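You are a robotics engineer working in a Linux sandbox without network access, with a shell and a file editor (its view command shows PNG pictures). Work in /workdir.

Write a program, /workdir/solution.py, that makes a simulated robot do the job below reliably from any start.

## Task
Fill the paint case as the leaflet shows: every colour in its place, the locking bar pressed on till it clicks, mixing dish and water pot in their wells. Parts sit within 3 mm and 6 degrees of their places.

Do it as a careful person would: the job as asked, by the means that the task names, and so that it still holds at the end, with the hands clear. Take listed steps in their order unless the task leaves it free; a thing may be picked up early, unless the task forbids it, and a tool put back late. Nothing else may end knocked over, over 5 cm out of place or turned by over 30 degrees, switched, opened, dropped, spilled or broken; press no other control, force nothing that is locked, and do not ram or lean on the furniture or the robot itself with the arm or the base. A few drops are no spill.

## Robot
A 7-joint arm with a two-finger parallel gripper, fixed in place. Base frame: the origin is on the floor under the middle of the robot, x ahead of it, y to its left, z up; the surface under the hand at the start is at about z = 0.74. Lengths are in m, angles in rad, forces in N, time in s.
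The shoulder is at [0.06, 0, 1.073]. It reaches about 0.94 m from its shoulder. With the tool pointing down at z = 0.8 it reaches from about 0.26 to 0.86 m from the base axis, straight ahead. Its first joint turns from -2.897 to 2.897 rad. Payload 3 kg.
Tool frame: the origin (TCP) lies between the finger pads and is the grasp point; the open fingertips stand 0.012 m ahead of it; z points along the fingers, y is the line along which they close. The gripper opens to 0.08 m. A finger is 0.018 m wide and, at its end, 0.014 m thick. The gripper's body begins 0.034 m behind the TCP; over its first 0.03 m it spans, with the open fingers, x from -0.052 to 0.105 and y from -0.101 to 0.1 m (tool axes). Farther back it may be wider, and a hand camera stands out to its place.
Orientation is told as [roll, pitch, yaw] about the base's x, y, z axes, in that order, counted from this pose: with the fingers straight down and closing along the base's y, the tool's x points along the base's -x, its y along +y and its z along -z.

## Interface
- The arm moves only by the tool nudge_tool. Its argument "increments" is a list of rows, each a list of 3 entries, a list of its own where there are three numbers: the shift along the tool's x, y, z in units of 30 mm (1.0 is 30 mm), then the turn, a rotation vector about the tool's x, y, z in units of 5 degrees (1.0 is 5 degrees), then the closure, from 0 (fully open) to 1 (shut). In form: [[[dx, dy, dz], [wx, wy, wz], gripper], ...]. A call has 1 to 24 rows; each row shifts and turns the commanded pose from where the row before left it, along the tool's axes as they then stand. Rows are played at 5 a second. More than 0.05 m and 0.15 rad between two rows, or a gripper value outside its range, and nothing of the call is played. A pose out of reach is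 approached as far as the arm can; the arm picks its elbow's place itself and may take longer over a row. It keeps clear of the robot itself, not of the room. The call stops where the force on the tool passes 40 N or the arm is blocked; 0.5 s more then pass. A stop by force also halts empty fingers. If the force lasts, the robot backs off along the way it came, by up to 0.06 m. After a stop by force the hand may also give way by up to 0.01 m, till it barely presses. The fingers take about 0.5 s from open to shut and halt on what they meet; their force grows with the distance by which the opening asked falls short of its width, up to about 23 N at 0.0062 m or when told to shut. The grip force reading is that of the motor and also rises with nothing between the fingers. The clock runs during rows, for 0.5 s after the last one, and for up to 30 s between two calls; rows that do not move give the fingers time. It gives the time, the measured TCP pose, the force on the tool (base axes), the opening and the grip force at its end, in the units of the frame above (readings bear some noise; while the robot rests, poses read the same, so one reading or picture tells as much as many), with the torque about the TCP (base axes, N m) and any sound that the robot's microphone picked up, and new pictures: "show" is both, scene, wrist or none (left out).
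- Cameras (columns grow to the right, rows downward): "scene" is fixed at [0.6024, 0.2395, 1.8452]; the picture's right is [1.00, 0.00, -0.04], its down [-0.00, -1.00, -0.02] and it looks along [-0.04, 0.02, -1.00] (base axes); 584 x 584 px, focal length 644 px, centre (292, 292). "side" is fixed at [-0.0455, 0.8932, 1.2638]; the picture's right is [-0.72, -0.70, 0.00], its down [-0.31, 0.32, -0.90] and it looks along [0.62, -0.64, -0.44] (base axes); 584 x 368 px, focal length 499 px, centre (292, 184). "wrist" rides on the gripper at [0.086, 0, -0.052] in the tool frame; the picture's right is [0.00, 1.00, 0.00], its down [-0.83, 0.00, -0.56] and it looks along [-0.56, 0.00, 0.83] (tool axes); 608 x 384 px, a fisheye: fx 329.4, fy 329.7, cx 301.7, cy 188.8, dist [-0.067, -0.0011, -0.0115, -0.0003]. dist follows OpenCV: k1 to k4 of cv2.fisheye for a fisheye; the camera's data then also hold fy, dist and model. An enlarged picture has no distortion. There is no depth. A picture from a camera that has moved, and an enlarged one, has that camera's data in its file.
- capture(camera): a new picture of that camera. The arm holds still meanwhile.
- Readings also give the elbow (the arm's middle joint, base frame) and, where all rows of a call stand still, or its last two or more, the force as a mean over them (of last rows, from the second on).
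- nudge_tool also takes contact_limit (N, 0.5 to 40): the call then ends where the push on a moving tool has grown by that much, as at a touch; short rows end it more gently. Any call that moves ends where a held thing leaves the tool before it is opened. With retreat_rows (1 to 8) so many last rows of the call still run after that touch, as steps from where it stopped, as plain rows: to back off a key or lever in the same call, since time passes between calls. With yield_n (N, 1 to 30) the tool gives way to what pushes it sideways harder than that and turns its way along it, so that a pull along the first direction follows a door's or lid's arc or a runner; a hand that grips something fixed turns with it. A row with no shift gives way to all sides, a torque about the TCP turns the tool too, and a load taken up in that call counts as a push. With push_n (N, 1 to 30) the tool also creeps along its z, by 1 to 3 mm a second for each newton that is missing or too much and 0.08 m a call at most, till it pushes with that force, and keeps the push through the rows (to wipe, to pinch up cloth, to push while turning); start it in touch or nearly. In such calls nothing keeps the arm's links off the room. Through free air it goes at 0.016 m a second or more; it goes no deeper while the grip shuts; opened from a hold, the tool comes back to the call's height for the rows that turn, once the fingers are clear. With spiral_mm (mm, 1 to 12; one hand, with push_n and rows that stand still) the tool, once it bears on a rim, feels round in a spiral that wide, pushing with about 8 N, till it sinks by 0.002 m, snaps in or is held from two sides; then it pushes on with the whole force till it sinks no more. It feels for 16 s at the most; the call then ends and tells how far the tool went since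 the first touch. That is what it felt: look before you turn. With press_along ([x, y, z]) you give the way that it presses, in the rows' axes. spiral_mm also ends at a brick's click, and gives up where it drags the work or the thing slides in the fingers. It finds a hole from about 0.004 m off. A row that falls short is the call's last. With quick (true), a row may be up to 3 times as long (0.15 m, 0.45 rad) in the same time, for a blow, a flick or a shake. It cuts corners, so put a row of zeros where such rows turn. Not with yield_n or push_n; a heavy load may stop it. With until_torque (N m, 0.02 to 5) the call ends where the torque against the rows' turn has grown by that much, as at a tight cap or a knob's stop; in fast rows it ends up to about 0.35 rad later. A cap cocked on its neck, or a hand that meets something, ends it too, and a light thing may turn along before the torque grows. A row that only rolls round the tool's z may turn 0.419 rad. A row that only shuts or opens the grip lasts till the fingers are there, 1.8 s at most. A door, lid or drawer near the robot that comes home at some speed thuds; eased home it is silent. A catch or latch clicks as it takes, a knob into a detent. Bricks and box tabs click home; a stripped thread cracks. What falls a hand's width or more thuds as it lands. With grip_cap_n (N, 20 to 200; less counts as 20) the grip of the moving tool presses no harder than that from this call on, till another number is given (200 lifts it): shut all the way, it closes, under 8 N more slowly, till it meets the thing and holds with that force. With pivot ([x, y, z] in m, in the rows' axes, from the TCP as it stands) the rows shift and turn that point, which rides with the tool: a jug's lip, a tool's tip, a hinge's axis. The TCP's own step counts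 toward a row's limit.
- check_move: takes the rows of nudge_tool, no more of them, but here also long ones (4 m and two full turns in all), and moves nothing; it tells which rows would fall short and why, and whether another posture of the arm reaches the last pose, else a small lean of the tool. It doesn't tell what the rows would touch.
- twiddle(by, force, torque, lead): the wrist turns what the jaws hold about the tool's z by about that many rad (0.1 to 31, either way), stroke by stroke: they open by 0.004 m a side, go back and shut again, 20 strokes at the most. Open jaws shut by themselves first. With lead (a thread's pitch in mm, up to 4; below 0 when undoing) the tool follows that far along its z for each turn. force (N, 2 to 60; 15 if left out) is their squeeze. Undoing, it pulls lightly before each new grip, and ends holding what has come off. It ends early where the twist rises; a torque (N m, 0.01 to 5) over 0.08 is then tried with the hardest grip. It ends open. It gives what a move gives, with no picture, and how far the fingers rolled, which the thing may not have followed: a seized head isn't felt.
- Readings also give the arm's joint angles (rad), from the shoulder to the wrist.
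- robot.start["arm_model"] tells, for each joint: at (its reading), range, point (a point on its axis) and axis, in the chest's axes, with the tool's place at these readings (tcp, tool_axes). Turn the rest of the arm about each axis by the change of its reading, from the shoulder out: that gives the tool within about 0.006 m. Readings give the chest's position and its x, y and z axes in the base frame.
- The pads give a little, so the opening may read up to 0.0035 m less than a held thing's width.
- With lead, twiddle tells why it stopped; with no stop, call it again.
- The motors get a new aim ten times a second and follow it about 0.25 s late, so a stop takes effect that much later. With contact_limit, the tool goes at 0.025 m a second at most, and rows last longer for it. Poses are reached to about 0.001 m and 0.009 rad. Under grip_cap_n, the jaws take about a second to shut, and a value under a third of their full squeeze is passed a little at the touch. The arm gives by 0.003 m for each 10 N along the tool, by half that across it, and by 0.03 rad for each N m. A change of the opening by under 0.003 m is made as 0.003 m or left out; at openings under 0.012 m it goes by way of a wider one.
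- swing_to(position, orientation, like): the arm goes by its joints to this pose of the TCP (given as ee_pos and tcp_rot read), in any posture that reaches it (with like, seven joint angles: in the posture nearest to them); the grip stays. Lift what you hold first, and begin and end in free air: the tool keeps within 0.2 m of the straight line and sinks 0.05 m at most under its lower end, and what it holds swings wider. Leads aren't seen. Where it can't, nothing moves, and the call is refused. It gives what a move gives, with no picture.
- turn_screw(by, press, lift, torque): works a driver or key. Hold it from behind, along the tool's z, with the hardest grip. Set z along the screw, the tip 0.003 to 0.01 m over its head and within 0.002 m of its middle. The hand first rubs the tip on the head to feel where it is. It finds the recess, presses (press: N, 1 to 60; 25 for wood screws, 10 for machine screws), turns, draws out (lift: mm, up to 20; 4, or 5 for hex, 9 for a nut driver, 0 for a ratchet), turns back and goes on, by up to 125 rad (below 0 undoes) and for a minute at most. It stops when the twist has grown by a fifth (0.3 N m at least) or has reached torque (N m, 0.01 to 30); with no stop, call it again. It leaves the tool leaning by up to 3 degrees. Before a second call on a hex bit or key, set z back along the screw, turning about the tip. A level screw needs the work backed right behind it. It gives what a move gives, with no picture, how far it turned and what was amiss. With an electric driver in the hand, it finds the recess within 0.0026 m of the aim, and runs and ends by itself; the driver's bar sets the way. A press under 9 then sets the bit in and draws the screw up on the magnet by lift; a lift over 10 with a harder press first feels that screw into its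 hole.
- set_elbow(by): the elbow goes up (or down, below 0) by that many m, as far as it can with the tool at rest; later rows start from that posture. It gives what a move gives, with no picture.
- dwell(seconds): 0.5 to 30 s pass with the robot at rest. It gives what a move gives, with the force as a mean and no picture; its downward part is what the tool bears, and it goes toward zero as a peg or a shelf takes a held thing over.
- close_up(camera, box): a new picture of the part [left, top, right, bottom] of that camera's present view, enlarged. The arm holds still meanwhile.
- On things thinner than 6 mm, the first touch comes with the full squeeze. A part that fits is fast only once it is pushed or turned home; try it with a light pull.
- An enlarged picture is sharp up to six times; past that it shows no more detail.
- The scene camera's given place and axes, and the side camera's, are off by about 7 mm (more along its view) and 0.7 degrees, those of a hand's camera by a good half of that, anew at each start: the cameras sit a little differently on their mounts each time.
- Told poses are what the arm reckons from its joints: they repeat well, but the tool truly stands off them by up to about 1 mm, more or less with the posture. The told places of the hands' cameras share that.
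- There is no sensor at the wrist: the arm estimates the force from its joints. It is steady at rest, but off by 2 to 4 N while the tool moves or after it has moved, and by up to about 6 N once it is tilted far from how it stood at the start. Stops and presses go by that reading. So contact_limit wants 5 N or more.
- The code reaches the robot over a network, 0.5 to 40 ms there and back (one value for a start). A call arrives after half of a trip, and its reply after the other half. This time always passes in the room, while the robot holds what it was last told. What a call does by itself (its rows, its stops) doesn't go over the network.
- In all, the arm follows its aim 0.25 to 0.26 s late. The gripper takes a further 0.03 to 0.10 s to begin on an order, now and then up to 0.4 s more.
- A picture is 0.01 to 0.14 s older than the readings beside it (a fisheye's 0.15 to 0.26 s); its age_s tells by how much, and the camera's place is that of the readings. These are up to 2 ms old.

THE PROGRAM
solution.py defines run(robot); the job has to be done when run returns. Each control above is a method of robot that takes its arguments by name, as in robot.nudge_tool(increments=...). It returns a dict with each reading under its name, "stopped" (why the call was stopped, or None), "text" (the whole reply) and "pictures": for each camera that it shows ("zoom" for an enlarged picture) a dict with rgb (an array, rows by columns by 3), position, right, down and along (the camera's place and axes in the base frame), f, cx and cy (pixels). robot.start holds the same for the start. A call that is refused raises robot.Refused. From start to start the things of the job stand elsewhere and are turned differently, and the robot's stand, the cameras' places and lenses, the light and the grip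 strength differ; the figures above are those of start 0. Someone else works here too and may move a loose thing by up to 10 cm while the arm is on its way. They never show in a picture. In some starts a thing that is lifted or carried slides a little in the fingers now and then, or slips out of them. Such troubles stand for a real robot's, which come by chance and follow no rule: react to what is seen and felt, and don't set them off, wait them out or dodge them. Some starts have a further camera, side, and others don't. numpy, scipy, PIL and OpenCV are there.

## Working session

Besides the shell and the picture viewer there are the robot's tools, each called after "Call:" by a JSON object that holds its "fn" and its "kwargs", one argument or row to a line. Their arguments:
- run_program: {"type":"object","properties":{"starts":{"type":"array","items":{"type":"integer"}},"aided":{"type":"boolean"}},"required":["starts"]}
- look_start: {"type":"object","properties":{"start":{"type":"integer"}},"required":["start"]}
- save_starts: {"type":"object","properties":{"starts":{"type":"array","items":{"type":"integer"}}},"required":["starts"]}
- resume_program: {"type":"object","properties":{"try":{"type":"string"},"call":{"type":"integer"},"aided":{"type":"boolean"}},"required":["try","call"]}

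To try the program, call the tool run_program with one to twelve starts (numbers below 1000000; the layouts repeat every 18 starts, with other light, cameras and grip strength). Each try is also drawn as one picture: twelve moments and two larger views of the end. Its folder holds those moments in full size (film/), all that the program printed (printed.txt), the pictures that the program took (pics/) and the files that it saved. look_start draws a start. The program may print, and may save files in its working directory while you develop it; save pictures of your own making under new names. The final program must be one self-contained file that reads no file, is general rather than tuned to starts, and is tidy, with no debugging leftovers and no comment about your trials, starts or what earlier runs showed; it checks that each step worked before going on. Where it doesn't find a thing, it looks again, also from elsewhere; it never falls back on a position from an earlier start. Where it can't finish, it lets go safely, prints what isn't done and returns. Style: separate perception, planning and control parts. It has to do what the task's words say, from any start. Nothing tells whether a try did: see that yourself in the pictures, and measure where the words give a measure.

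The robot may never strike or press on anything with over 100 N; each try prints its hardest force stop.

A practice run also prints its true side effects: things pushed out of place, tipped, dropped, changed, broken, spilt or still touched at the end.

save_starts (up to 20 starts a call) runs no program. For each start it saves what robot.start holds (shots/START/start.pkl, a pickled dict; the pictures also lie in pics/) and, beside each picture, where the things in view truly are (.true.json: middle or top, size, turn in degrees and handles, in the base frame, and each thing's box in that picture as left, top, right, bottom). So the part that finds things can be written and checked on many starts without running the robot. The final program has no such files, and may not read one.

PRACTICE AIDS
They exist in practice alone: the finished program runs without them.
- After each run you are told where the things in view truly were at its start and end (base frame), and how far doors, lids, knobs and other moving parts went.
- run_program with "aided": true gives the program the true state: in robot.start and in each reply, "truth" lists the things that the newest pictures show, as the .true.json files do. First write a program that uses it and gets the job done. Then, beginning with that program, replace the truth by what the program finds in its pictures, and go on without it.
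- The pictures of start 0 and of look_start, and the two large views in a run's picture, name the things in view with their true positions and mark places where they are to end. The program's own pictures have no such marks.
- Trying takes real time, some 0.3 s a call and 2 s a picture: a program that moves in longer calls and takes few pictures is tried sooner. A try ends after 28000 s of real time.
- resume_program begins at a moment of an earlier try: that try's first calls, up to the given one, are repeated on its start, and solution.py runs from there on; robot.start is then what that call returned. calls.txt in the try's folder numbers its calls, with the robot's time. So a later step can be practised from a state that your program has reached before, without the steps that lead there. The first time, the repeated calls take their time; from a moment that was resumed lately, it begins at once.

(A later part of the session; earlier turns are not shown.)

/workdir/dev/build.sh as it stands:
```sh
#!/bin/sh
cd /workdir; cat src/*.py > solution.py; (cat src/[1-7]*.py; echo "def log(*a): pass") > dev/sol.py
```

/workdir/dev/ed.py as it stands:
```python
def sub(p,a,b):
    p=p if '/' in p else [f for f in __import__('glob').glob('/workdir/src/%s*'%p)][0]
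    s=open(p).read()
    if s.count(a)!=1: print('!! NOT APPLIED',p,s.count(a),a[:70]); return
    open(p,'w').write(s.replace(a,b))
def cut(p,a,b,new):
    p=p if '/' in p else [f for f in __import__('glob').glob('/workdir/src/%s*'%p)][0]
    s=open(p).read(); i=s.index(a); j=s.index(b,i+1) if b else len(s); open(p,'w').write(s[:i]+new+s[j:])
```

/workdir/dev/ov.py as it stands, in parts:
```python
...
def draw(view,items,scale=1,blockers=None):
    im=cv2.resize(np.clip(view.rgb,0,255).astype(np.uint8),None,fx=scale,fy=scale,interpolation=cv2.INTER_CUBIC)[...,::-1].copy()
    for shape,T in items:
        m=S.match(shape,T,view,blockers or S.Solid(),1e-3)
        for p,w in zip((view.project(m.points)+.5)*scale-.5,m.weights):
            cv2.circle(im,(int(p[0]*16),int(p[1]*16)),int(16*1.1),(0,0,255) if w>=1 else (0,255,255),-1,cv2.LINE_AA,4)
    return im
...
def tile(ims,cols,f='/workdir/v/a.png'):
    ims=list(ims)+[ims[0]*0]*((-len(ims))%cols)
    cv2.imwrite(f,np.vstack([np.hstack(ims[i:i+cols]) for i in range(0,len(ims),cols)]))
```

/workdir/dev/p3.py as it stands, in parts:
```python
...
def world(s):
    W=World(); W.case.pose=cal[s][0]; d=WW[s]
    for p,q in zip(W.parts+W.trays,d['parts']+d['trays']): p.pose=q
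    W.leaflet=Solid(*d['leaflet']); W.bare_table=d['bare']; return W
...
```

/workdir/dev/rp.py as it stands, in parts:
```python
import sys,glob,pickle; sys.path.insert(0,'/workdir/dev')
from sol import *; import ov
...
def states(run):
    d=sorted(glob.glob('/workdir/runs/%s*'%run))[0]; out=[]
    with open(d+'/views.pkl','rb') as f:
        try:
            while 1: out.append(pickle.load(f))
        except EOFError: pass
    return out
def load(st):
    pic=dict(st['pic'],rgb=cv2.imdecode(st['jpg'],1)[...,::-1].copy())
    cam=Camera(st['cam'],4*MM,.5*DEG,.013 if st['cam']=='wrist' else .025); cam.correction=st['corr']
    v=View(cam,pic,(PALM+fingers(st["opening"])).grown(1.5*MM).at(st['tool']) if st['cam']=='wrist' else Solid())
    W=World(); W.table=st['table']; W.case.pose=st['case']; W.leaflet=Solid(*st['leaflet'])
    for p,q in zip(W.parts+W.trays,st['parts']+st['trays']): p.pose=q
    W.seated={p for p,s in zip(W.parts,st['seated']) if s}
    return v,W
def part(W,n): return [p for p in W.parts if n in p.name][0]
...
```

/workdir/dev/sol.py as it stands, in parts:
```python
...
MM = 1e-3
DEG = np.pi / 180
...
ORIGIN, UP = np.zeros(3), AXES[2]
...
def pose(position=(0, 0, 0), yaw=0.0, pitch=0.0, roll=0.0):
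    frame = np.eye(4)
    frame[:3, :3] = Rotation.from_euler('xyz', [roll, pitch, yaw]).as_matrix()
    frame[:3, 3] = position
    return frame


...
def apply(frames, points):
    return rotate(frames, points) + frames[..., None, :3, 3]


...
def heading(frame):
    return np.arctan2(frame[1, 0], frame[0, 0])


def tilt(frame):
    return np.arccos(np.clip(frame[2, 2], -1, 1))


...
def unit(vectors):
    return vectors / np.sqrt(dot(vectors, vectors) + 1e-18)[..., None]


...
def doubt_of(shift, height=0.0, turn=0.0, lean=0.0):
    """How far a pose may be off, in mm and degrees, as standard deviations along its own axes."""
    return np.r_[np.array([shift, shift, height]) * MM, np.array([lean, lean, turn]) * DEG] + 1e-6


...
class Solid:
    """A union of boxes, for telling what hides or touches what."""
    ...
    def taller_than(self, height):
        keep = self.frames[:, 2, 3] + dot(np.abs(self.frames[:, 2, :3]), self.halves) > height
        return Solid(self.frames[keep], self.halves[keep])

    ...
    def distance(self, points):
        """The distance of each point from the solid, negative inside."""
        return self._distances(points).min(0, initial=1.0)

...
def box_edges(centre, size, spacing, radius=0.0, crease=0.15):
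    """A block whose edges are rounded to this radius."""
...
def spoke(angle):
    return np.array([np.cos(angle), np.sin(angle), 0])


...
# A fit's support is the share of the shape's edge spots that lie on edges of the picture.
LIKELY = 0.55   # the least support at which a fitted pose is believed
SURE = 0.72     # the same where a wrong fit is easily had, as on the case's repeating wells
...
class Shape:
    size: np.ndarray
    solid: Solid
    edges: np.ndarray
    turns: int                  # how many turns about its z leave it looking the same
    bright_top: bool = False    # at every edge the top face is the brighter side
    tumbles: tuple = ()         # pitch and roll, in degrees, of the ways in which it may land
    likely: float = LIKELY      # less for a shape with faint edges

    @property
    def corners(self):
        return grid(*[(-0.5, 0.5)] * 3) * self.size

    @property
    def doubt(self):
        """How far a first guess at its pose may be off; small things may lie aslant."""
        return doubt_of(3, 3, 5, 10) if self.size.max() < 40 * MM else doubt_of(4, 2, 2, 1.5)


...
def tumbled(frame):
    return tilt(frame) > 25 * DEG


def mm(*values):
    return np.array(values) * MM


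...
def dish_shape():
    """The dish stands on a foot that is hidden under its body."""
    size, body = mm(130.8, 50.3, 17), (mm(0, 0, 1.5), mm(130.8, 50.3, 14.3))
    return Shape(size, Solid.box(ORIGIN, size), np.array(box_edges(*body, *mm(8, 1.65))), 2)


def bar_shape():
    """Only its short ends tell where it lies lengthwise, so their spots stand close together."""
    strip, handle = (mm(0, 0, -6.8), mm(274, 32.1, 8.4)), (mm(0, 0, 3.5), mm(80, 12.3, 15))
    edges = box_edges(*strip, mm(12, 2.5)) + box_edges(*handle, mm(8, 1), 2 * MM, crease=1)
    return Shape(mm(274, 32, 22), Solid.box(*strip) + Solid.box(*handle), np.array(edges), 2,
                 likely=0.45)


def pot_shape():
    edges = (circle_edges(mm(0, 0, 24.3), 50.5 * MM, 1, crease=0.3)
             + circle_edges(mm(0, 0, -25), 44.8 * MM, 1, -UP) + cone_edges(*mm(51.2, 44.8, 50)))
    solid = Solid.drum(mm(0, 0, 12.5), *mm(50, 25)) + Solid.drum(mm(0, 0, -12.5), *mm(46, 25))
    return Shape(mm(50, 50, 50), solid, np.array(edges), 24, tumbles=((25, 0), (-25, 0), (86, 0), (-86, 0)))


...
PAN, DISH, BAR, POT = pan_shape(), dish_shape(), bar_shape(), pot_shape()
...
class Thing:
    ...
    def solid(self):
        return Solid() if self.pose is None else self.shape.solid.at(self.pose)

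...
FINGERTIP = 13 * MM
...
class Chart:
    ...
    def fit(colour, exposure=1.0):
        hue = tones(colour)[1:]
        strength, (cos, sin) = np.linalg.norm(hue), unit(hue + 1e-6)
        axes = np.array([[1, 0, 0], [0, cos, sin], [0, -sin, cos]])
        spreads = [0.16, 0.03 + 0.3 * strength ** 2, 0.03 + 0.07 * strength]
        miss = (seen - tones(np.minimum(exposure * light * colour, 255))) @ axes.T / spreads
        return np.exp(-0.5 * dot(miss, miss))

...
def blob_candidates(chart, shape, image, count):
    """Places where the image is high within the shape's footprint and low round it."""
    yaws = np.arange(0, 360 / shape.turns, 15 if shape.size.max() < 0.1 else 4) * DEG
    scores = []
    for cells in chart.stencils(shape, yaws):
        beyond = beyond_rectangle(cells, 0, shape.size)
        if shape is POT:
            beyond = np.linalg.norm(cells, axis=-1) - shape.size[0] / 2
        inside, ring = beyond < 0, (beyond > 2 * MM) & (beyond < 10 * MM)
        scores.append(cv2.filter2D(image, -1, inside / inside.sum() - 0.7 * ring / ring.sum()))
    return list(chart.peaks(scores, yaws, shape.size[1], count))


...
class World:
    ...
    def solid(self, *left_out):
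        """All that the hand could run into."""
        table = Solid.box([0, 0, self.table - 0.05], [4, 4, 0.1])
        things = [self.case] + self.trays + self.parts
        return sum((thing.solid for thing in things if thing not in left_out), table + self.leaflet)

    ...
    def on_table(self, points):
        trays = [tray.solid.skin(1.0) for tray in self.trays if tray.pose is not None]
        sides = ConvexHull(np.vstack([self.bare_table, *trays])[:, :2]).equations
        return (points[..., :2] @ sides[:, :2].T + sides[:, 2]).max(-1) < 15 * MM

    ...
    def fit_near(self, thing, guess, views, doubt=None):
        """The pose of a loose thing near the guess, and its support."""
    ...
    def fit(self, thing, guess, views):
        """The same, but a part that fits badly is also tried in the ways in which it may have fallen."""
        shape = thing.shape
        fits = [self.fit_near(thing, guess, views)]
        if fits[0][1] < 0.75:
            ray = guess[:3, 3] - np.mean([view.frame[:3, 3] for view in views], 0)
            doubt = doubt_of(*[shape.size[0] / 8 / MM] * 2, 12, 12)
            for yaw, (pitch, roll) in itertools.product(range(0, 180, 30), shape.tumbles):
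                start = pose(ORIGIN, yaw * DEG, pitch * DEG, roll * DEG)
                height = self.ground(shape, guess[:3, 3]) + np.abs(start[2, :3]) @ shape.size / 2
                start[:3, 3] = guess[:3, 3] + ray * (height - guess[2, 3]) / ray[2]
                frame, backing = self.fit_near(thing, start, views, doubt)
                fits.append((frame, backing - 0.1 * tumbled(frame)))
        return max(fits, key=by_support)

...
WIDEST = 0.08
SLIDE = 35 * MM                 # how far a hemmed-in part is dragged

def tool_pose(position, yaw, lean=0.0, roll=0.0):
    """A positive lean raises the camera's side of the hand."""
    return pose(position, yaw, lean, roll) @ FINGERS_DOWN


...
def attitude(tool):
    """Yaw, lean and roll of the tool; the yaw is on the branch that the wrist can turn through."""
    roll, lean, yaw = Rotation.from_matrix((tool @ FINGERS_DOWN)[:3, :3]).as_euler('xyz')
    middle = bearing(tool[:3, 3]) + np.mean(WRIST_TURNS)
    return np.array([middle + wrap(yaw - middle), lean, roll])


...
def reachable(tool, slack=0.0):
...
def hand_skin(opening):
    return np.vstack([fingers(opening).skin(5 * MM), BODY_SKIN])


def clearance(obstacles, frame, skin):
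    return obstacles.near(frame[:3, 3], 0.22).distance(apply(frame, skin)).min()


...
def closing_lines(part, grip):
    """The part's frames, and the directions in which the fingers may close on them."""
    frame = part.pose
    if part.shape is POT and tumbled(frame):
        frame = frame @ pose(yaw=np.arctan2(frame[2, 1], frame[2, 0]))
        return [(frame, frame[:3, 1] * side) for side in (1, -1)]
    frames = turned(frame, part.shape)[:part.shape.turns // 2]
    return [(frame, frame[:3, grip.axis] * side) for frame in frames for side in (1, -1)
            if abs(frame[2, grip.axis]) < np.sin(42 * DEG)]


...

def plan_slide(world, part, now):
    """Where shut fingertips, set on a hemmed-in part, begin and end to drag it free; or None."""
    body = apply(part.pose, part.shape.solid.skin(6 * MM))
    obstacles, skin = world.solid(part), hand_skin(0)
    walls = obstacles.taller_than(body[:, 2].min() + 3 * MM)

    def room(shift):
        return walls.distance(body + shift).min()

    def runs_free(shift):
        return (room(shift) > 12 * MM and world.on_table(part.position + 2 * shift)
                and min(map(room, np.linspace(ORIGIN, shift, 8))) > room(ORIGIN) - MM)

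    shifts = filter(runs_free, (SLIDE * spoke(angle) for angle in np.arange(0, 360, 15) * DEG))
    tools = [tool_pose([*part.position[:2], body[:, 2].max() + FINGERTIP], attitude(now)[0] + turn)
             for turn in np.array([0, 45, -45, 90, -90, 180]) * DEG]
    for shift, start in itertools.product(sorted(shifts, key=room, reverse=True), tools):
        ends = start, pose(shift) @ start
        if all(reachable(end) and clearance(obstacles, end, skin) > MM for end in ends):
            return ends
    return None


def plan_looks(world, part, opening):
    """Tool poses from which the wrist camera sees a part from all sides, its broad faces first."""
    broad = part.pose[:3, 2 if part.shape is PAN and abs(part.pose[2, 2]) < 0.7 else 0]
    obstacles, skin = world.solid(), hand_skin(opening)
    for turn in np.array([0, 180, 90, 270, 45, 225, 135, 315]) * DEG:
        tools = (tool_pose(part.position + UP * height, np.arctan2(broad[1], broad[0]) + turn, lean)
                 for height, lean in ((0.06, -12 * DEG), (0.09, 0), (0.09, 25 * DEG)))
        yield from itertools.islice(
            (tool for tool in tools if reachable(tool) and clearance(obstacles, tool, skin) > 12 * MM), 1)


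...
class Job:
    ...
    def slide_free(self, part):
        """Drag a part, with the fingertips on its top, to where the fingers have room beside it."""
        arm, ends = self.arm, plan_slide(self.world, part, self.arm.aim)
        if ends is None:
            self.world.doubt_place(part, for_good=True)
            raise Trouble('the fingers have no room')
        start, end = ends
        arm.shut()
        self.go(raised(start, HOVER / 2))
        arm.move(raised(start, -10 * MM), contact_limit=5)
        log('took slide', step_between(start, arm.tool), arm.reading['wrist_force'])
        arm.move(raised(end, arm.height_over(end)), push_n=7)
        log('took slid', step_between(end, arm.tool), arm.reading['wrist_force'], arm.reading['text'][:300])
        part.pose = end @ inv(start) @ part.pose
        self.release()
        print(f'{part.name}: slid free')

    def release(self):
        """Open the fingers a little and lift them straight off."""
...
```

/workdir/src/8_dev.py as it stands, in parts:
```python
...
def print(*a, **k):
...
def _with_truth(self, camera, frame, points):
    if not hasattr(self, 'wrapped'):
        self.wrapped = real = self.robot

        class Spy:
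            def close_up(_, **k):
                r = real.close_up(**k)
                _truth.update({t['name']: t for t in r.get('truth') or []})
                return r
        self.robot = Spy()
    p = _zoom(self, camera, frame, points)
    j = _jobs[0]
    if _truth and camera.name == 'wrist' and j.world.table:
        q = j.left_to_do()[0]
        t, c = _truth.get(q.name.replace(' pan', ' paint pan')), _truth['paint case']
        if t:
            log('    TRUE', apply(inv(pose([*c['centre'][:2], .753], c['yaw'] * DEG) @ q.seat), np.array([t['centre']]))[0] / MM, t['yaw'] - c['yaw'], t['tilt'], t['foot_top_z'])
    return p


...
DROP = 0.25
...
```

Call:
{"fn": "run_program", "kwargs": {
  "starts": [206,217,220,223,229,232],
  "aided": true
}}

```text
start 206: the program ran to its end; ended at 1447 s after 1150 calls; force stops 0; side effects: none; picture: runs/038_start206/film.png
truly, at the start (base frame, m): paint case middle [0.46, 0.559, 0.755], turned -45.0 degrees; white paint pan middle [0.561, 0.342, 0.754], turned 68.0 degrees; yellow paint pan middle [0.255, 0.651, 0.754], turned -76.0 degrees; orange paint pan middle [0.612, 0.395, 0.754], turned -167.0 degrees; red paint pan middle [0.187, 0.697, 0.754], turned -46.0 degrees; pink paint pan middle [0.237, 0.746, 0.754], turned -51.0 degrees; purple paint pan middle [0.682, 0.249, 0.754], turned -30.0 degrees; blue paint pan middle [0.52, 0.301, 0.753], turned 93.0 degrees; teal paint pan middle [0.668, 0.37, 0.754], turned -139.0 degrees; green paint pan middle [0.356, 0.69, 0.754], turned -133.0 degrees; brown paint pan middle [0.629, 0.325, 0.754], turned -54.0 degrees; grey paint pan middle [0.286, 0.795, 0.754], turned -51.0 degrees; black paint pan middle [0.293, 0.689,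 0.754], turned -43.0 degrees; mixing dish middle [0.711, 0.414, 0.754], turned -42.0 degrees; water pot middle [0.375, 0.813, 0.771], turned -45.0 degrees; locking bar middle [0.209, 0.824, 0.757], turned 45.0 degrees
truly, at the end (base frame, m): paint case middle [0.46, 0.558, 0.755], turned -45.0 degrees; white paint pan middle [0.382, 0.621, 0.754], turned 135.0 degrees; yellow paint pan middle [0.41, 0.593, 0.754], turned -45.0 degrees; orange paint pan middle [0.437, 0.565, 0.754], turned 135.0 degrees; red paint pan middle [0.466, 0.536, 0.754], turned -45.0 degrees; pink paint pan middle [0.494, 0.508, 0.754], turned -44.0 degrees; purple paint pan middle [0.523, 0.48, 0.754], turned -45.0 degrees; blue paint pan middle [0.345, 0.586, 0.754], turned -45.0 degrees; teal paint pan middle [0.374, 0.558, 0.754], turned 135.0 degrees; green paint pan middle [0.402, 0.529, 0.754], turned -44.0 degrees; brown paint pan middle [0.431, 0.501, 0.754], turned -45.0 degrees; grey paint pan middle [0.459, 0.473, 0.754], turned -45.0 degrees; black paint pan middle [0.488, 0.445, 0.754], turned -44.0 degrees; mixing dish middle [0.465, 0.627, 0.754], turned -45.0 degrees; water pot middle [0.498, 0.032, 0.023], turned 106.0 degrees; locking bar middle [0.434, 0.533, 0.773], turned -45.0 degrees
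orange pan: the arm did not arrive (DROPPED orange pan)
red pan: the arm did not arrive (DROPPED red pan)
red pan: set down on the table
red pan: it does not sit in its place
purple pan: the arm did not arrive (DROPPED purple pan)
blue pan: the arm did not arrive (DROPPED blue pan)
grey pan: set down on the table
locking bar: set down on the table
mixing dish: the arm did not arrive (DROPPED mixing dish)
water pot: the arm did not arrive (DROPPED water pot)
water pot: it is not in sight
water pot: it is not in sight
water pot: it is not in sight
water pot: it is not in sight
water pot: it is not in sight
water pot: it is not in sight
water pot: it is not in sight
water pot: it is not in sight
water pot: it is not in sight
water pot: it is not in sight
water pot: it is not in sight
water pot: it is not in sight
water pot: it is not in sight
water pot: it is not in sight
water pot: it is not in sight
water pot: it is not in sight
water pot: it is not in sight
water pot: it is not in sight
water pot: it is not in sight
Not done: water pot

start 217: the program ran to its end; ended at 1006 s after 781 calls; force stops 0; side effects: none; picture: runs/038_start217/film.png
truly, at the start (base frame, m): paint case middle [0.72, 0.12, 0.755], turned -90.0 degrees; white paint pan middle [0.735, -0.057, 0.754], turned 146.0 degrees; yellow paint pan middle [0.583, 0.328, 0.754], turned -104.0 degrees; orange paint pan middle [0.581, -0.072, 0.753], turned 99.0 degrees; red paint pan middle [0.643, 0.444, 0.754], turned -176.0 degrees; pink paint pan middle [0.655, 0.396, 0.754], turned 58.0 degrees; purple paint pan middle [0.638, -0.215, 0.754], turned 178.0 degrees; blue paint pan middle [0.643, -0.075, 0.754], turned 57.0 degrees; teal paint pan middle [0.679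, -0.269, 0.754], turned -127.0 degrees; green paint pan middle [0.761, 0.337, 0.754], turned -82.0 degrees; brown paint pan middle [0.687, -0.139, 0.754], turned 152.0 degrees; grey paint pan middle [0.76, 0.417, 0.754], turned -95.0 degrees; black paint pan middle [0.659, 0.321, 0.754], turned -31.0 degrees; mixing dish middle [0.795, -0.16, 0.754], turned -87.0 degrees; water pot middle [0.836, 0.368, 0.771], turned -89.0 degrees; locking bar middle [0.724, 0.492, 0.757], turned 1.0 degrees
truly, at the end (base frame, m): paint case middle [0.719, 0.12, 0.755], turned -90.0 degrees; white paint pan middle [0.709, 0.22, 0.754], turned -90.0 degrees; yellow paint pan middle [0.709, 0.18, 0.754], turned 90.0 degrees; orange paint pan middle [0.708, 0.139, 0.754], turned 90.0 degrees; red paint pan middle [0.708, 0.099, 0.754], turned -90.0 degrees; pink paint pan middle [0.708, 0.06, 0.754], turned 90.0 degrees; purple paint pan middle [0.708, 0.02, 0.754], turned 90.0 degrees; blue paint pan middle [0.659, 0.22, 0.754], turned 89.0 degrees; teal paint pan middle [0.658, 0.18, 0.754], turned -90.0 degrees; green paint pan middle [0.658, 0.14, 0.754], turned 90.0 degrees; brown paint pan middle [0.659, 0.1, 0.754], turned 89.0 degrees; grey paint pan middle [0.658, 0.06, 0.754], turned -91.0 degrees; black paint pan middle [0.659, 0.02, 0.754], turned -90.0 degrees; mixing dish middle [0.772, 0.164, 0.754], turned -90.0 degrees; water pot middle [0.773, 0.03, 0.771], turned -96.0 degrees; locking bar middle [0.683, 0.12, 0.773], turned -90.0 degrees
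yellow pan: the arm did not arrive (DROPPED yellow pan)
yellow pan: set down on the table
yellow pan: set down on the table
orange pan: set down on the table
red pan: set down on the table
green pan: the arm did not arrive (DROPPED green pan)
green pan: set down on the table
mixing dish: the arm did not arrive (DROPPED mixing dish)
mixing dish: the arm did not arrive (DROPPED mixing dish)
The case is filled and the bar has clicked.

start 220: the program ran to its end; ended at 1382 s after 959 calls; force stops 0; side effects: none; picture: runs/038_start220/film.png
truly, at the start (base frame, m): paint case middle [0.67, 0.17, 0.755], turned -90.0 degrees; white paint pan middle [0.624, -0.005, 0.754], turned -164.0 degrees; yellow paint pan middle [0.542, 0.386, 0.754], turned 32.0 degrees; orange paint pan middle [0.575, -0.11, 0.754], turned -99.0 degrees; red paint pan middle [0.589, 0.452, 0.754], turned 74.0 degrees; pink paint pan middle [0.639, 0.432, 0.754], turned -82.0 degrees; purple paint pan middle [0.575, -0.18, 0.754], turned -96.0 degrees; blue paint pan middle [0.575, -0.04, 0.754], turned -98.0 degrees; teal paint pan middle [0.671, -0.229, 0.753], turned 10.0 degrees; green paint pan middle [0.715, 0.38, 0.754], turned -82.0 degrees; brown paint pan middle [0.645, -0.11, 0.754], turned -92.0 degrees; grey paint pan middle [0.687, 0.45, 0.754], turned -78.0 degrees; black paint pan middle [0.647, 0.362, 0.754], turned 30.0 degrees; mixing dish middle [0.745, -0.11, 0.754], turned -87.0 degrees; water pot middle [0.79, 0.41, 0.771], turned -90.0 degrees; locking bar middle [0.68, 0.535, 0.757], turned 0.0 degrees
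truly, at the end (base frame, m): paint case middle [0.67, 0.17, 0.755], turned -90.0 degrees; white paint pan middle [0.659, 0.27, 0.754], turned -89.0 degrees; yellow paint pan middle [0.659, 0.229, 0.754], turned -90.0 degrees; orange paint pan middle [0.659, 0.19, 0.754], turned -90.0 degrees; red paint pan middle [0.66, 0.15, 0.754], turned 90.0 degrees; pink paint pan middle [0.659, 0.11, 0.754], turned -90.0 degrees; purple paint pan middle [0.659, 0.069, 0.754], turned -90.0 degrees; blue paint pan middle [0.609, 0.27, 0.754], turned -90.0 degrees; teal paint pan middle [0.609, 0.229, 0.754], turned 90.0 degrees; green paint pan middle [0.609, 0.19, 0.754], turned -90.0 degrees; brown paint pan middle [0.609, 0.15, 0.754], turned -90.0 degrees; grey paint pan middle [0.609, 0.11, 0.754], turned -90.0 degrees; black paint pan middle [0.609, 0.069, 0.754], turned 90.0 degrees; mixing dish middle [0.723, 0.215, 0.754], turned -90.0 degrees; water pot middle [0.448, 0.26, 0.765], turned -38.0 degrees; locking bar middle [0.634, 0.17, 0.773], turned -90.0 degrees
yellow pan: the arm did not arrive (DROPPED yellow pan)
yellow pan: set down on the table
yellow pan: set down on the table
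pink pan: it is not where it was
teal pan: set down on the table
green pan: the arm did not arrive (DROPPED green pan)
locking bar: the arm did not arrive (DROPPED locking bar)
mixing dish: the arm did not arrive (DROPPED mixing dish)
water pot: the arm did not arrive (DROPPED water pot)
water pot: the arm did not arrive (DROPPED water pot)
water pot: it is not where it was
water pot: it is not where it was
water pot: it is not where it was
water pot: it is not where it was
water pot: it is not where it was
water pot: it is not where it was
water pot: it is not where it was
water pot: it is not where it was
water pot: it is not where it was
water pot: it is not where it was
water pot: it is not where it was
water pot: it is not where it was
water pot: it is not where it was
water pot: it is not where it was
water pot: it is not where it was
water pot: it is not where it was
water pot: it is not where it was
water pot: it is not where it was
Not done: water pot

start 223: the program ran to its end; ended at 1137 s after 900 calls; force stops 0; side effects: none; picture: runs/038_start223/film.png
truly, at the start (base frame, m): paint case middle [0.611, 0.213, 0.755], turned -90.0 degrees; white paint pan middle [0.577, -0.079, 0.754], turned 7.0 degrees; yellow paint pan middle [0.515, 0.394, 0.754], turned -153.0 degrees; orange paint pan middle [0.531, -0.159, 0.754], turned -10.0 degrees; red paint pan middle [0.58, 0.538, 0.754], turned 80.0 degrees; pink paint pan middle [0.581, 0.483, 0.754], turned 52.0 degrees; purple paint pan middle [0.591, 0.033, 0.754], turned -170.0 degrees; blue paint pan middle [0.48, 0.0, 0.753], turned 12.0 degrees; teal paint pan middle [0.577, -0.16, 0.754], turned -87.0 degrees; green paint pan middle [0.517, 0.511, 0.754],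 turned -82.0 degrees; brown paint pan middle [0.634, -0.082, 0.754], turned 6.0 degrees; grey paint pan middle [0.665, 0.51, 0.754], turned -96.0 degrees; black paint pan middle [0.595, 0.43, 0.754], turned -88.0 degrees; mixing dish middle [0.695, -0.06, 0.754], turned -87.0 degrees; water pot middle [0.74, 0.46, 0.771], turned -90.0 degrees; locking bar middle [0.63, 0.585, 0.757], turned 0.0 degrees
truly, at the end (base frame, m): paint case middle [0.611, 0.212, 0.755], turned -89.0 degrees; white paint pan middle [0.599, 0.313, 0.754], turned 91.0 degrees; yellow paint pan middle [0.599, 0.272, 0.754], turned -89.0 degrees; orange paint pan middle [0.6, 0.232, 0.754], turned 91.0 degrees; red paint pan middle [0.6, 0.192, 0.754], turned 91.0 degrees; pink paint pan middle [0.6, 0.152, 0.754], turned 91.0 degrees; purple paint pan middle [0.601, 0.112, 0.754], turned -89.0 degrees; blue paint pan middle [0.549, 0.311, 0.754], turned 91.0 degrees; teal paint pan middle [0.55, 0.272, 0.754], turned -89.0 degrees; green paint pan middle [0.55, 0.232, 0.754], turned -89.0 degrees; brown paint pan middle [0.55, 0.191, 0.754], turned 91.0 degrees; grey paint pan middle [0.551, 0.152, 0.754], turned -88.0 degrees; black paint pan middle [0.551, 0.111, 0.754], turned -89.0 degrees; mixing dish middle [0.695, -0.06, 0.754], turned -87.0 degrees; water pot middle [0.74, 0.46, 0.771], turned -90.0 degrees; locking bar middle [0.637, 0.232, 0.764], turned -85.0 degrees
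orange pan: the arm did not arrive (DROPPED orange pan)
orange pan: the arm did not arrive (DROPPED orange pan)
red pan: the arm did not arrive (DROPPED red pan)
red pan: set down on the table
pink pan: it is not where it was
blue pan: the arm did not arrive (DROPPED blue pan)
locking bar: the arm did not arrive (DROPPED locking bar)
locking bar: the fingers met something on the way down
locking bar: it is not where it was
locking bar: the fingers met something on the way down
locking bar: the fingers met something on the way down
locking bar: the fingers met something on the way down
locking bar: the fingers met something on the way down
locking bar: the fingers met something on the way down
locking bar: the fingers met something on the way down
locking bar: the fingers met something on the way down
locking bar: the fingers met something on the way down
locking bar: the fingers met something on the way down
locking bar: the fingers met something on the way down
locking bar: the fingers met something on the way down
locking bar: the fingers met something on the way down
locking bar: the fingers met something on the way down
locking bar: the fingers met something on the way down
locking bar: the fingers met something on the way down
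locking bar: it is not where it was
locking bar: the fingers met something on the way down
Not done: locking bar, mixing dish, water pot

start 229: the program ran to its end; ended at 1053 s after 751 calls; force stops 0; side effects: none; picture: runs/038_start229/film.png
truly, at the start (base frame, m): paint case middle [0.62, 0.22, 0.755], turned -90.0 degrees; white paint pan middle [0.598, -0.064, 0.754], turned -169.0 degrees; yellow paint pan middle [0.542, 0.412, 0.754], turned 8.0 degrees; orange paint pan middle [0.544, -0.073, 0.754], turned -67.0 degrees; red paint pan middle [0.525, 0.51, 0.754], turned -91.0 degrees; pink paint pan middle [0.595, 0.51, 0.754], turned -96.0 degrees; purple paint pan middle [0.525, -0.13, 0.754], turned -96.0 degrees; blue paint pan middle [0.479, -0.011, 0.752], turned -82.0 degrees; teal paint pan middle [0.577, -0.141, 0.754], turned 99.0 degrees; green paint pan middle [0.665, 0.43, 0.754], turned -82.0 degrees; brown paint pan middle [0.553, 0.001, 0.754], turned 86.0 degrees; grey paint pan middle [0.665, 0.51, 0.754], turned -96.0 degrees; black paint pan middle [0.488, 0.462, 0.754], turned -1.0 degrees; mixing dish middle [0.695, -0.06, 0.754], turned -87.0 degrees; water pot middle [0.74, 0.46, 0.771], turned -90.0 degrees; locking bar middle [0.63, 0.585, 0.757], turned 0.0 degrees
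truly, at the end (base frame, m): paint case middle [0.62, 0.22, 0.755], turned -90.0 degrees; white paint pan middle [0.609, 0.32, 0.754], turned -90.0 degrees; yellow paint pan middle [0.609, 0.28, 0.754], turned 90.0 degrees; orange paint pan middle [0.609, 0.239, 0.754], turned -90.0 degrees; red paint pan middle [0.609, 0.2, 0.754], turned -90.0 degrees; pink paint pan middle [0.609, 0.16, 0.754], turned -90.0 degrees; purple paint pan middle [0.609, 0.119, 0.754], turned -90.0 degrees; blue paint pan middle [0.559, 0.32, 0.754], turned -90.0 degrees; teal paint pan middle [0.559, 0.28, 0.754], turned 90.0 degrees; green paint pan middle [0.559, 0.24, 0.754], turned -90.0 degrees; brown paint pan middle [0.559, 0.199, 0.754], turned 90.0 degrees; grey paint pan middle [0.559, 0.16, 0.754], turned -89.0 degrees; black paint pan middle [0.559, 0.12, 0.754], turned -90.0 degrees; mixing dish middle [0.509, 0.234, 0.755], turned -90.0 degrees; water pot middle [0.74, 0.46, 0.771], turned -90.0 degrees; locking bar middle [0.584, 0.22, 0.773], turned -90.0 degrees
blue pan: set down on the table
mixing dish: the arm did not arrive (DROPPED mixing dish)
mixing dish: set down on the table
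mixing dish: the arm did not arrive (DROPPED mixing dish)
mixing dish: it is not where it was
mixing dish: it is not where it was
mixing dish: it is not where it was
mixing dish: it is not where it was
mixing dish: it is not where it was
mixing dish: it is not where it was
mixing dish: it is not where it was
mixing dish: it is not where it was
mixing dish: it is not where it was
mixing dish: it is not where it was
mixing dish: it is not where it was
mixing dish: it is not where it was
mixing dish: it is not where it was
mixing dish: it is not where it was
mixing dish: it is not where it was
mixing dish: it is not where it was
mixing dish: it is not where it was
Not done: mixing dish, water pot

start 232: the program ran to its end; ended at 786 s after 660 calls; force stops 0; side effects: none; picture: runs/038_start232/film.png
truly, at the start (base frame, m): paint case middle [0.62, 0.17, 0.755], turned -90.0 degrees; white paint pan middle [0.602, -0.025, 0.754], turned 160.0 degrees; yellow paint pan middle [0.508, 0.373, 0.754], turned -56.0 degrees; orange paint pan middle [0.498, -0.131, 0.754], turned 61.0 degrees; red paint pan middle [0.501, 0.434, 0.754], turned -113.0 degrees; pink paint pan middle [0.57, 0.438, 0.754], turned 127.0 degrees; purple paint pan middle [0.532, -0.202, 0.754], turned 40.0 degrees; blue paint pan middle [0.512, -0.037, 0.754], turned 26.0 degrees; teal paint pan middle [0.586, -0.164, 0.754], turned 3.0 degrees; green paint pan middle [0.665, 0.38, 0.754], turned -82.0 degrees; brown paint pan middle [0.576, -0.104, 0.754], turned 168.0 degrees; grey paint pan middle [0.665, 0.46, 0.754], turned -96.0 degrees; black paint pan middle [0.595, 0.38, 0.754], turned -88.0 degrees; mixing dish middle [0.688, -0.12, 0.754], turned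 -86.0 degrees; water pot middle [0.74, 0.41, 0.771], turned -90.0 degrees; locking bar middle [0.63, 0.535, 0.757], turned 0.0 degrees
truly, at the end (base frame, m): paint case middle [0.62, 0.17, 0.755], turned -90.0 degrees; white paint pan middle [0.609, 0.27, 0.754], turned -90.0 degrees; yellow paint pan middle [0.609, 0.23, 0.754], turned -90.0 degrees; orange paint pan middle [0.609, 0.19, 0.754], turned 90.0 degrees; red paint pan middle [0.61, 0.149, 0.754], turned 90.0 degrees; pink paint pan middle [0.609, 0.109, 0.754], turned 90.0 degrees; purple paint pan middle [0.61, 0.07, 0.754], turned 90.0 degrees; blue paint pan middle [0.559, 0.27, 0.754], turned 90.0 degrees; teal paint pan middle [0.559, 0.23, 0.754], turned 90.0 degrees; green paint pan middle [0.559, 0.19, 0.754], turned -90.0 degrees; brown paint pan middle [0.559, 0.15, 0.754], turned 90.0 degrees; grey paint pan middle [0.559, 0.11, 0.754], turned -90.0 degrees; black paint pan middle [0.559, 0.069, 0.754], turned -90.0 degrees; mixing dish middle [0.673, 0.215, 0.754], turned -90.0 degrees; water pot middle [0.672, 0.08, 0.771], turned -93.0 degrees; locking bar middle [0.584, 0.17, 0.773], turned 90.0 degrees
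red pan: it is not where it was
red pan: the arm did not arrive (DROPPED red pan)
blue pan: the arm did not arrive (DROPPED blue pan)
blue pan: set down on the table
locking bar: the arm did not arrive (DROPPED locking bar)
mixing dish: the arm did not arrive (DROPPED mixing dish)
The case is filled and the bar has clicked.
```

```bash
cd /workdir
cat > dev/q6.py <<'E'
import sys; sys.path.insert(0,'/workdir/dev')
from rp import *
ims=[]
for run,key in (('038_start220','pot'),('038_start223','bar'),('038_start229','dish')):
    S=states(run); W_=[i for i,s in enumerate(S) if s['cam']=='wrist'][-2:]
    tr=[t for s in S[-12:] for t in s['truth'] or [] if key in t['name']][-1]
    print(run,W_,{k:tr[k] for k in ('centre','yaw','tilt','foot_top_z')})
    for n in W_:
        v,W=load(S[n]); p=part(W,key); print('  believed',(p.position/MM).round(),round(tilt(p.pose)/DEG),round(heading(p.pose)/DEG))
        im=ov.draw(v,[(p.shape,p.pose)],1,Solid()); im=cv2.resize(im,(420,420),interpolation=cv2.INTER_AREA); cv2.putText(im,run[-3:]+' '+str(n),(4,20),0,.7,(255,0,255),2); ims.append(im)
ov.tile([ims[k] for k in (0,2,4,1,3,5)],3)
E
python dev/q6.py; for r in 220 223 229; do grep "look" runs/038_start$r/log.txt | tail -3 | cut -c1-100; done
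```

```text
038_start220 [326, 327] {'centre': [0.448, 0.26, 0.765], 'yaw': -38.0, 'tilt': 180, 'foot_top_z': [0.74, 0.79]}
  believed [448. 256. 765.] 0 -90
  believed [450. 257. 766.] 55 121
038_start223 [305, 306] {'centre': [0.646, 0.233, 0.769], 'yaw': -85.0, 'tilt': 90, 'foot_top_z': [0.753, 0.785]}
  believed [646. 234. 766.] 10 -85
  believed [643. 233. 765.] 13 -85
038_start229 [267, 268] {'centre': [0.509, 0.234, 0.755], 'yaw': -90.0, 'tilt': 18, 'foot_top_z': [0.739, 0.771]}
  believed [510. 235. 749.] 0 -90
  believed [510. 235. 749.] 0 -90
look [-0.6 -0.1 -0.0 | -0.0 -0.0 -48.2] 0.3785 0
look [-0.6 2.1 0.9 | 74.0 3.2 -139.9] 0.5277 54.71
look [-1.3 0.7 2.5 | -0.7 -1.5 -0.3] 0.3935 53.1
look [-8.4 2.3 -0.4 | 0.1 -0.4 -0.0] 0.3971 0.1736
look [0.9 -3.3 -0.1 | 2.1 1.0 -0.0] 0.6726 12.56
look [1.1 -0.4 -1.3 | -0.5 -1.3 0.1] 0.5021 11.97
look [1.0 -1.1 2.9 | -1.6 0.1 -0.1] 0.5108 1.564
look [1.0 -1.3 2.4 | -1.3 0.0 -0.1] 0.5037 1.251
look [1.2 -1.3 2.8 | -2.5 0.0 -0.1] 0.4989 2.509
```

View /workdir/v/a.png

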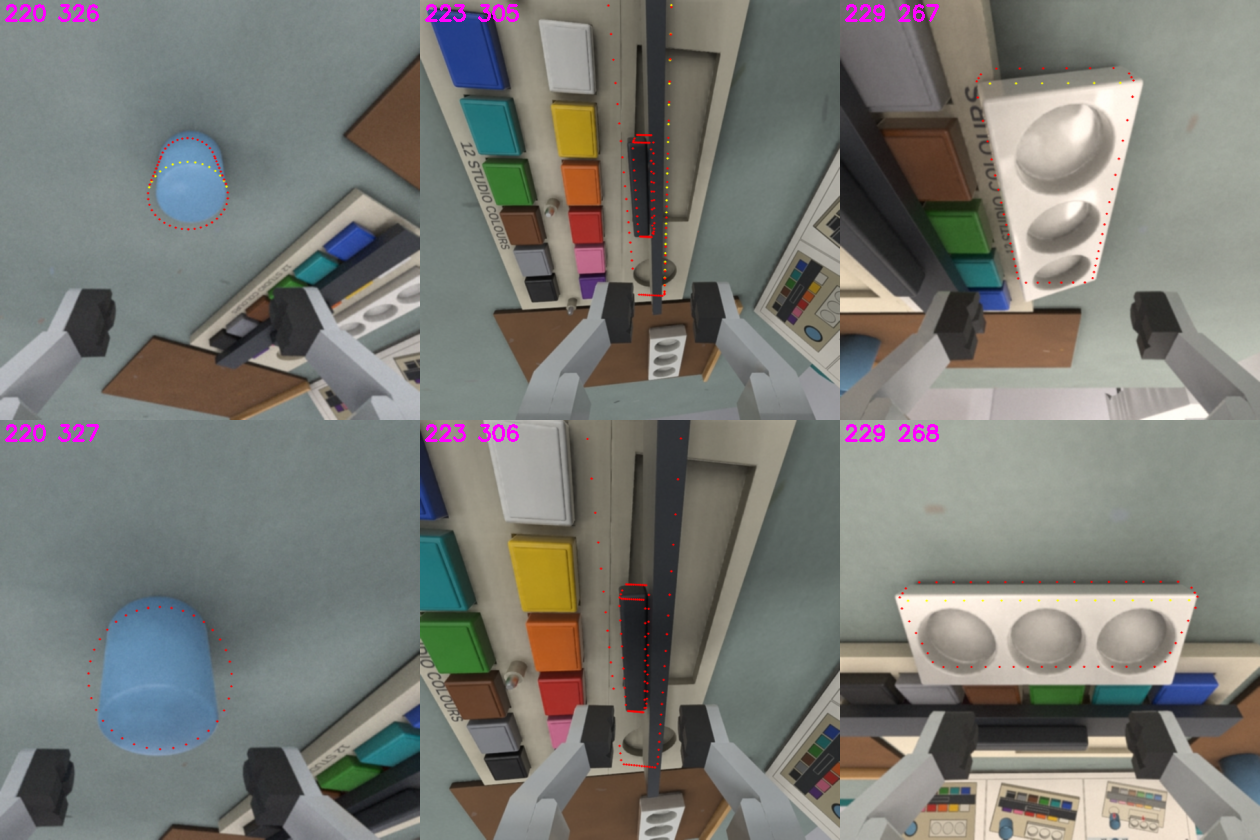

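```bash
cd /workdir && python - <<'E'
import sys; sys.path.insert(0,'/workdir/dev')
from ed import *
sub('2','''np.array(box_edges(*body, *mm(8, 1.65))), 2)''','''np.array(box_edges(*body, *mm(8, 1.65))), 2,
                 tumbles=((0, 18), (0, -18), (7, 0), (-7, 0)))''')
sub('2','''                 likely=0.45)''','''                 tumbles=((0, 25), (0, -25), (0, 90), (0, -90), (0, 135), (0, -135)), likely=0.45)''')
sub('2','''    return Shape(mm(50, 50, 50), solid, np.array(edges), 24, tumbles=((25, 0), (-25, 0), (86, 0), (-86, 0)))''',
'''    return Shape(mm(50, 50, 50), solid, np.array(edges), 24,
                 tumbles=((25, 0), (-25, 0), (86, 0), (-86, 0), (180, 0)))''')
sub('2','''    @property
    def doubt(self):''','''    @property
    def long(self):
        return self.size[0] > 2 * self.size[1]

    @property
    def doubt(self):''')
sub('4','''            doubt = doubt_of(*[shape.size[0] / 8 / MM] * 2, 12, 12)
            for yaw, (pitch, roll) in itertools.product(range(0, 180, 30), shape.tumbles):
                start = pose(ORIGIN, yaw * DEG, pitch * DEG, roll * DEG)
''','''            yaws, doubt = np.arange(0, 180, 30) * DEG, doubt_of(*[shape.size[0] / 8 / MM] * 2, 12, 12)
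            if shape.long:      # its heading is plain from any side
                yaws, doubt = [heading(guess)], np.r_[mm(5, 5, 5), np.array([10, 3, 2]) * DEG]
            for yaw, (pitch, roll) in itertools.product(yaws, shape.tumbles):
                start = pose(ORIGIN, yaw, pitch * DEG, roll * DEG)
''')
sub('3','''15 if shape.size.max() < 0.1 else 4) * DEG''','''4 if max(shape.size) > 0.1 else 15) * DEG''') if 0 else None
sub('5','''    if part.shape is POT and tumbled(frame):
        frame = frame @''','''    if part.shape is POT and abs(frame[2, 2]) < np.cos(25 * DEG):
        frame = frame @''')
cut('5','def plan_slide(','def plan_looks(','''def plan_slide(world, part, now):
    """Where shut fingertips, set on a part's top, begin and end to drag it; or None.

    A hemmed-in part is dragged free. A bar on edge is dragged away from its handle, which tips it back.
    """
    body = apply(part.pose, part.shape.solid.skin(6 * MM))
    obstacles, skin = world.solid(part), hand_skin(0)
    walls = obstacles.taller_than(body[:, 2].min() + 3 * MM)

    def room(shift):
        return walls.distance(body + shift).min()

    def runs_free(shift):
        return (room(shift) > 12 * MM and world.on_table(part.position + 2 * shift)
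                and min(map(room, np.linspace(ORIGIN, shift, 8))) > room(ORIGIN) - MM)

    if part.shape is BAR and tilt(part.pose) > 60 * DEG:
        shifts = [-SLIDE * unit(part.pose[:3, 2] * [1, 1, 0])]
    else:
        shifts = filter(runs_free, (SLIDE * spoke(angle) for angle in np.arange(0, 360, 15) * DEG))
    top = body[body[:, 2] > body[:, 2].max() - 4 * MM]
    tools = [tool_pose([*top[:, :2].mean(0), top[:, 2].max() + FINGERTIP], attitude(now)[0] + turn)
             for turn in np.array([0, 45, -45, 90, -90, 180]) * DEG]
    for shift, start in itertools.product(sorted(shifts, key=room, reverse=True), tools):
        ends = start, pose(shift) @ start
        if all(reachable(end) and clearance(obstacles, end, skin) > MM for end in ends):
            return ends
    return None


''')
sub('5','''# how far a hemmed-in part is dragged''','''# how far a part is dragged that the fingers can't take''')
sub('7','''to where the fingers have room beside it."""''','''so that it comes to lie where they can take it."""''')
sub('7','''        self.release()
        print(f'{part.name}: slid free')''','''        self.release()
        print(f'{part.name}: dragged free')''')
E
sed -i 's/^DROP = .*/DROP = 0.0/' src/8_dev.py; sh dev/build.sh
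cat > dev/q7.py <<'E'
import sys,os; os.environ['OMP_NUM_THREADS']='1'; sys.path.insert(0,'/workdir/dev')
from rp import *
from multiprocessing import Pool
def one(run):
    S=states(run); out=[]; n=0
    for k in range(5,len(S)-2):
        if S[k-1]['cam']=='scene' and S[k]['cam']=='wrist' and S[k+1]['cam']=='wrist' and not S[k+1]['held'] and S[k]['table']:
            W=load(S[k])[1]; p=next((p for p in W.parts if p not in W.seated),None)
            if p is None or p.shape is PAN or p.pose is None: continue
            n+=1
            if n>9: break
            for ks in ([k],[k,k+1]):
                vs=[load(S[i])[0] for i in ks]; W=load(S[ks[-1]])[1]; p=part(W,p.name)
                if p.pose is None: continue
                f0,b0=W.fit_near(p,p.pose,vs)
                f,b=W.fit(p,p.pose,vs)
                tr=[t['tilt'] for t in S[ks[-1]]['truth'] or [] if t['name']==p.name]
                if b0<.75 or tilt(f)>3*DEG: out.append('%d %s %.2f/%d>%.2f/%d%s'%(ks[-1],p.name.split()[1],b0,tilt(f0)/DEG,b,tilt(f)/DEG,tr or ''))
    return run,n,out
if __name__=='__main__':
    runs=[d.split('/')[-1] for a in sys.argv[1:] for d in sorted(glob.glob('/workdir/runs/%s*'%a))]
    for r in Pool(2).imap(one,runs): print(r[0],r[1],' | '.join(r[2]),flush=True)
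E
time python dev/q7.py 031 032 038 | cut -c1-520
```

```text
031_start112 4 
031_start113 3 
031_start114 3 166 pot 0.60/0>0.72/0
031_start115 3 139 bar 0.74/0>0.74/0 | 140 bar 0.59/0>0.60/0
031_start116 4 162 dish 0.68/0>0.69/0
031_start117 3 
031_start118 3 
031_start119 3 
031_start120 3 141 bar 0.68/0>0.68/0
031_start121 3 
031_start122 3 
031_start123 3 
032_start200 4 179 bar 0.87/5>0.87/5[5] | 180 bar 0.82/4>0.82/4[5]
032_start203 10 181 bar 0.59/10>0.80/17[19] | 182 bar 0.75/18>0.75/18[19] | 188 bar 0.82/4>0.82/4[11] | 189 bar 0.73/5>0.75/9[11] | 199 dish 0.71/0>0.71/0[0] | 205 dish 0.98/13>0.98/13[14] | 206 dish 0.78/13>0.78/13[14] | 220 dish 0.55/0>0.55/0[0] | 221 dish 0.51/0>0.52/0[0] | 226 dish 0.47/0>0.54/0[0] | 227 dish 0.52/0>0.52/0[0] | 232 dish 0.58/0>0.59/0[0] | 233 dish 0.45/0>0.52/0[0]
032_start206 0 
032_start209 6 173 bar 0.75/2>0.76/2[2] | 189 dish 0.91/4>0.91/4[5] | 190 dish 0.88/5>0.88/5[5]
032_start212 4 238 pot 0.72/0>0.72/0[0]
032_start215 5 153 bar 0.75/0>0.75/0[0]
038_start206 5 189 bar 0.75/0>0.75/0[0] | 190 bar 0.73/0>0.73/0[0]
038_start217 5 188 bar 0.71/0>0.72/179[0]
038_start220 10 181 bar 0.59/7>0.75/13[19] | 182 bar 0.70/13>0.80/18[19] | 217 pot 0.43/0>0.64/83[86] | 218 pot 0.68/85>0.68/85[86] | 224 pot 0.44/0>0.83/178[180] | 225 pot 0.43/0>0.60/178[180] | 230 pot 0.39/0>0.82/178[180] | 231 pot 0.45/56>0.65/179[180] | 236 pot 0.40/0>0.84/178[180] | 237 pot 0.42/57>0.66/179[180]
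038_start223 10 173 bar 0.69/0>0.70/0[0] | 179 bar 0.72/11>0.72/11[90] | 180 bar 0.52/12>0.52/18[90] | 196 bar 0.66/12>0.68/89[90] | 197 bar 0.49/12>0.66/89[90] | 206 bar 0.72/10>0.72/10[90] | 207 bar 0.56/9>0.56/89[90] | 212 bar 0.73/10>0.73/10[90] | 213 bar 0.62/10>0.63/89[90] | 218 bar 0.72/10>0.72/10[90] | 219 bar 0.56/10>0.63/88[90] | 224 bar 0.73/11>0.73/11[90] | 225 bar 0.58/11>0.65/88[90] | 230 bar 0.73/10>0.73/10[90] | 231 bar 0.60/11>0.62/89[90] | 236 bar 0.71/10>0.72/10[90] | 237 bar 0.59/10>0.64/89[90]
038_start229 10 141 bar 0.73/0>0.74/0[0] | 157 dish 0.95/14>0.95/14[16] | 158 dish 0.88/15>0.88/15[16] | 171 dish 0.73/0>0.82/15[18] | 172 dish 0.57/2>0.82/18[18] | 177 dish 0.66/0>0.89/18[18] | 178 dish 0.61/1>0.85/18[18] | 183 dish 0.66/0>0.90/18[18] | 184 dish 0.59/1>0.84/18[18] | 189 dish 0.70/2>0.82/14[18] | 190 dish 0.60/2>0.80/18[18] | 195 dish 0.72/4>0.89/18[18] | 196 dish 0.58/2>0.78/18[18]
038_start232 5 166 bar 0.73/0>0.73/0[0]
real	1m35.759s
user	2m35.625s
sys	0m17.168s
```

```bash
cd /workdir && python - <<'E'
import sys; sys.path.insert(0,'/workdir/dev')
from ed import *
sub('2',''', (0, 90), (0, -90), (0, 135), (0, -135)), likely''',''', (0, 90), (0, -90)), likely''')
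E
sh dev/build.sh
cat > dev/q8.py <<'E'
import sys,os; os.environ['OMP_NUM_THREADS']='1'; sys.path.insert(0,'/workdir/dev')
from rp import *
from multiprocessing import Pool
def one(run):
    S=states(run); out=[]; seen=set()
    for k in range(5,len(S)-2):
        if S[k-1]['cam']=='scene' and S[k]['cam']=='wrist' and S[k+1]['cam']=='wrist' and not S[k+1]['held'] and S[k]['table']:
            W=load(S[k])[1]; p=next((p for p in W.parts if p not in W.seated),None)
            if p is None or p.shape is PAN or p.pose is None or p.name in seen: continue
            seen.add(p.name)
            for ks in ([k],[k,k+1]):
                vs=[load(S[i])[0] for i in ks]; W=load(S[ks[-1]])[1]; p=part(W,p.name)
                if p.pose is None: continue
                fits=[]; orig=W.fit_near
                def spy(*a):
                    f,b=orig(*a); fits.append((f,b)); return (f,0) if len(fits)==1 else (f,b)
                W.fit_near=spy; W.fit(p,p.pose,vs)
                flat=max([b for f,b in fits if tilt(f)<4*DEG],default=0)
                odd=max([(b-.1*tumbled(f),int(tilt(f)/DEG)) for f,b in fits if tilt(f)>=4*DEG],default=(0,0))
                out.append((p.name,round(flat-odd[0],2),round(flat,2),odd[1],run,ks[-1]))
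    return out
if __name__=='__main__':
    runs=[d.split('/')[-1] for a in sys.argv[1:] for d in sorted(glob.glob('/workdir/runs/%s*'%a))]
    R=sum(Pool(2).map(one,runs),[])
    for n in ('locking bar','mixing dish','water pot'):
        r=sorted(x[1:] for x in R if x[0]==n); print(n,len(r),[(float(a),float(b),*c) for a,b,*c in r[:5]])
E
time python dev/q8.py 031 032 038
for a in "220 pot" "223 bar" "229 dish"; do set -- $a; grep -A12 "DROPPED.*$2" runs/038_start$1/log.txt | grep "==" | tail -1; done
```

```text
locking bar 46 [(0.21, 0.88, 105, '032_start212', 210), (0.25, 0.8, 105, '031_start113', 151), (0.27, 0.6, 97, '031_start115', 140), (0.29, 0.71, 94, '038_start217', 188), (0.3, 0.82, 89, '032_start200', 172)]
mixing dish 44 [(0.69, 0.69, 0, '031_start116', 162), (0.71, 0.71, 0, '032_start203', 199), (0.79, 0.79, 0, '031_start120', 151), (0.81, 0.81, 0, '031_start121', 158), (0.84, 0.84, 0, '031_start123', 167)]
water pot 40 [(0.07, 0.92, 172, '031_start116', 173), (0.12, 0.97, 172, '038_start206', 218), (0.17, 0.96, 171, '038_start217', 224), (0.19, 0.72, 173, '031_start114', 166), (0.19, 0.9, 173, '031_start121', 169)]
== water pot 961.5 []
== locking bar 735.5 []
== mixing dish 695.9 []
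real	2m39.424s
user	4m40.699s
sys	0m32.388s
```

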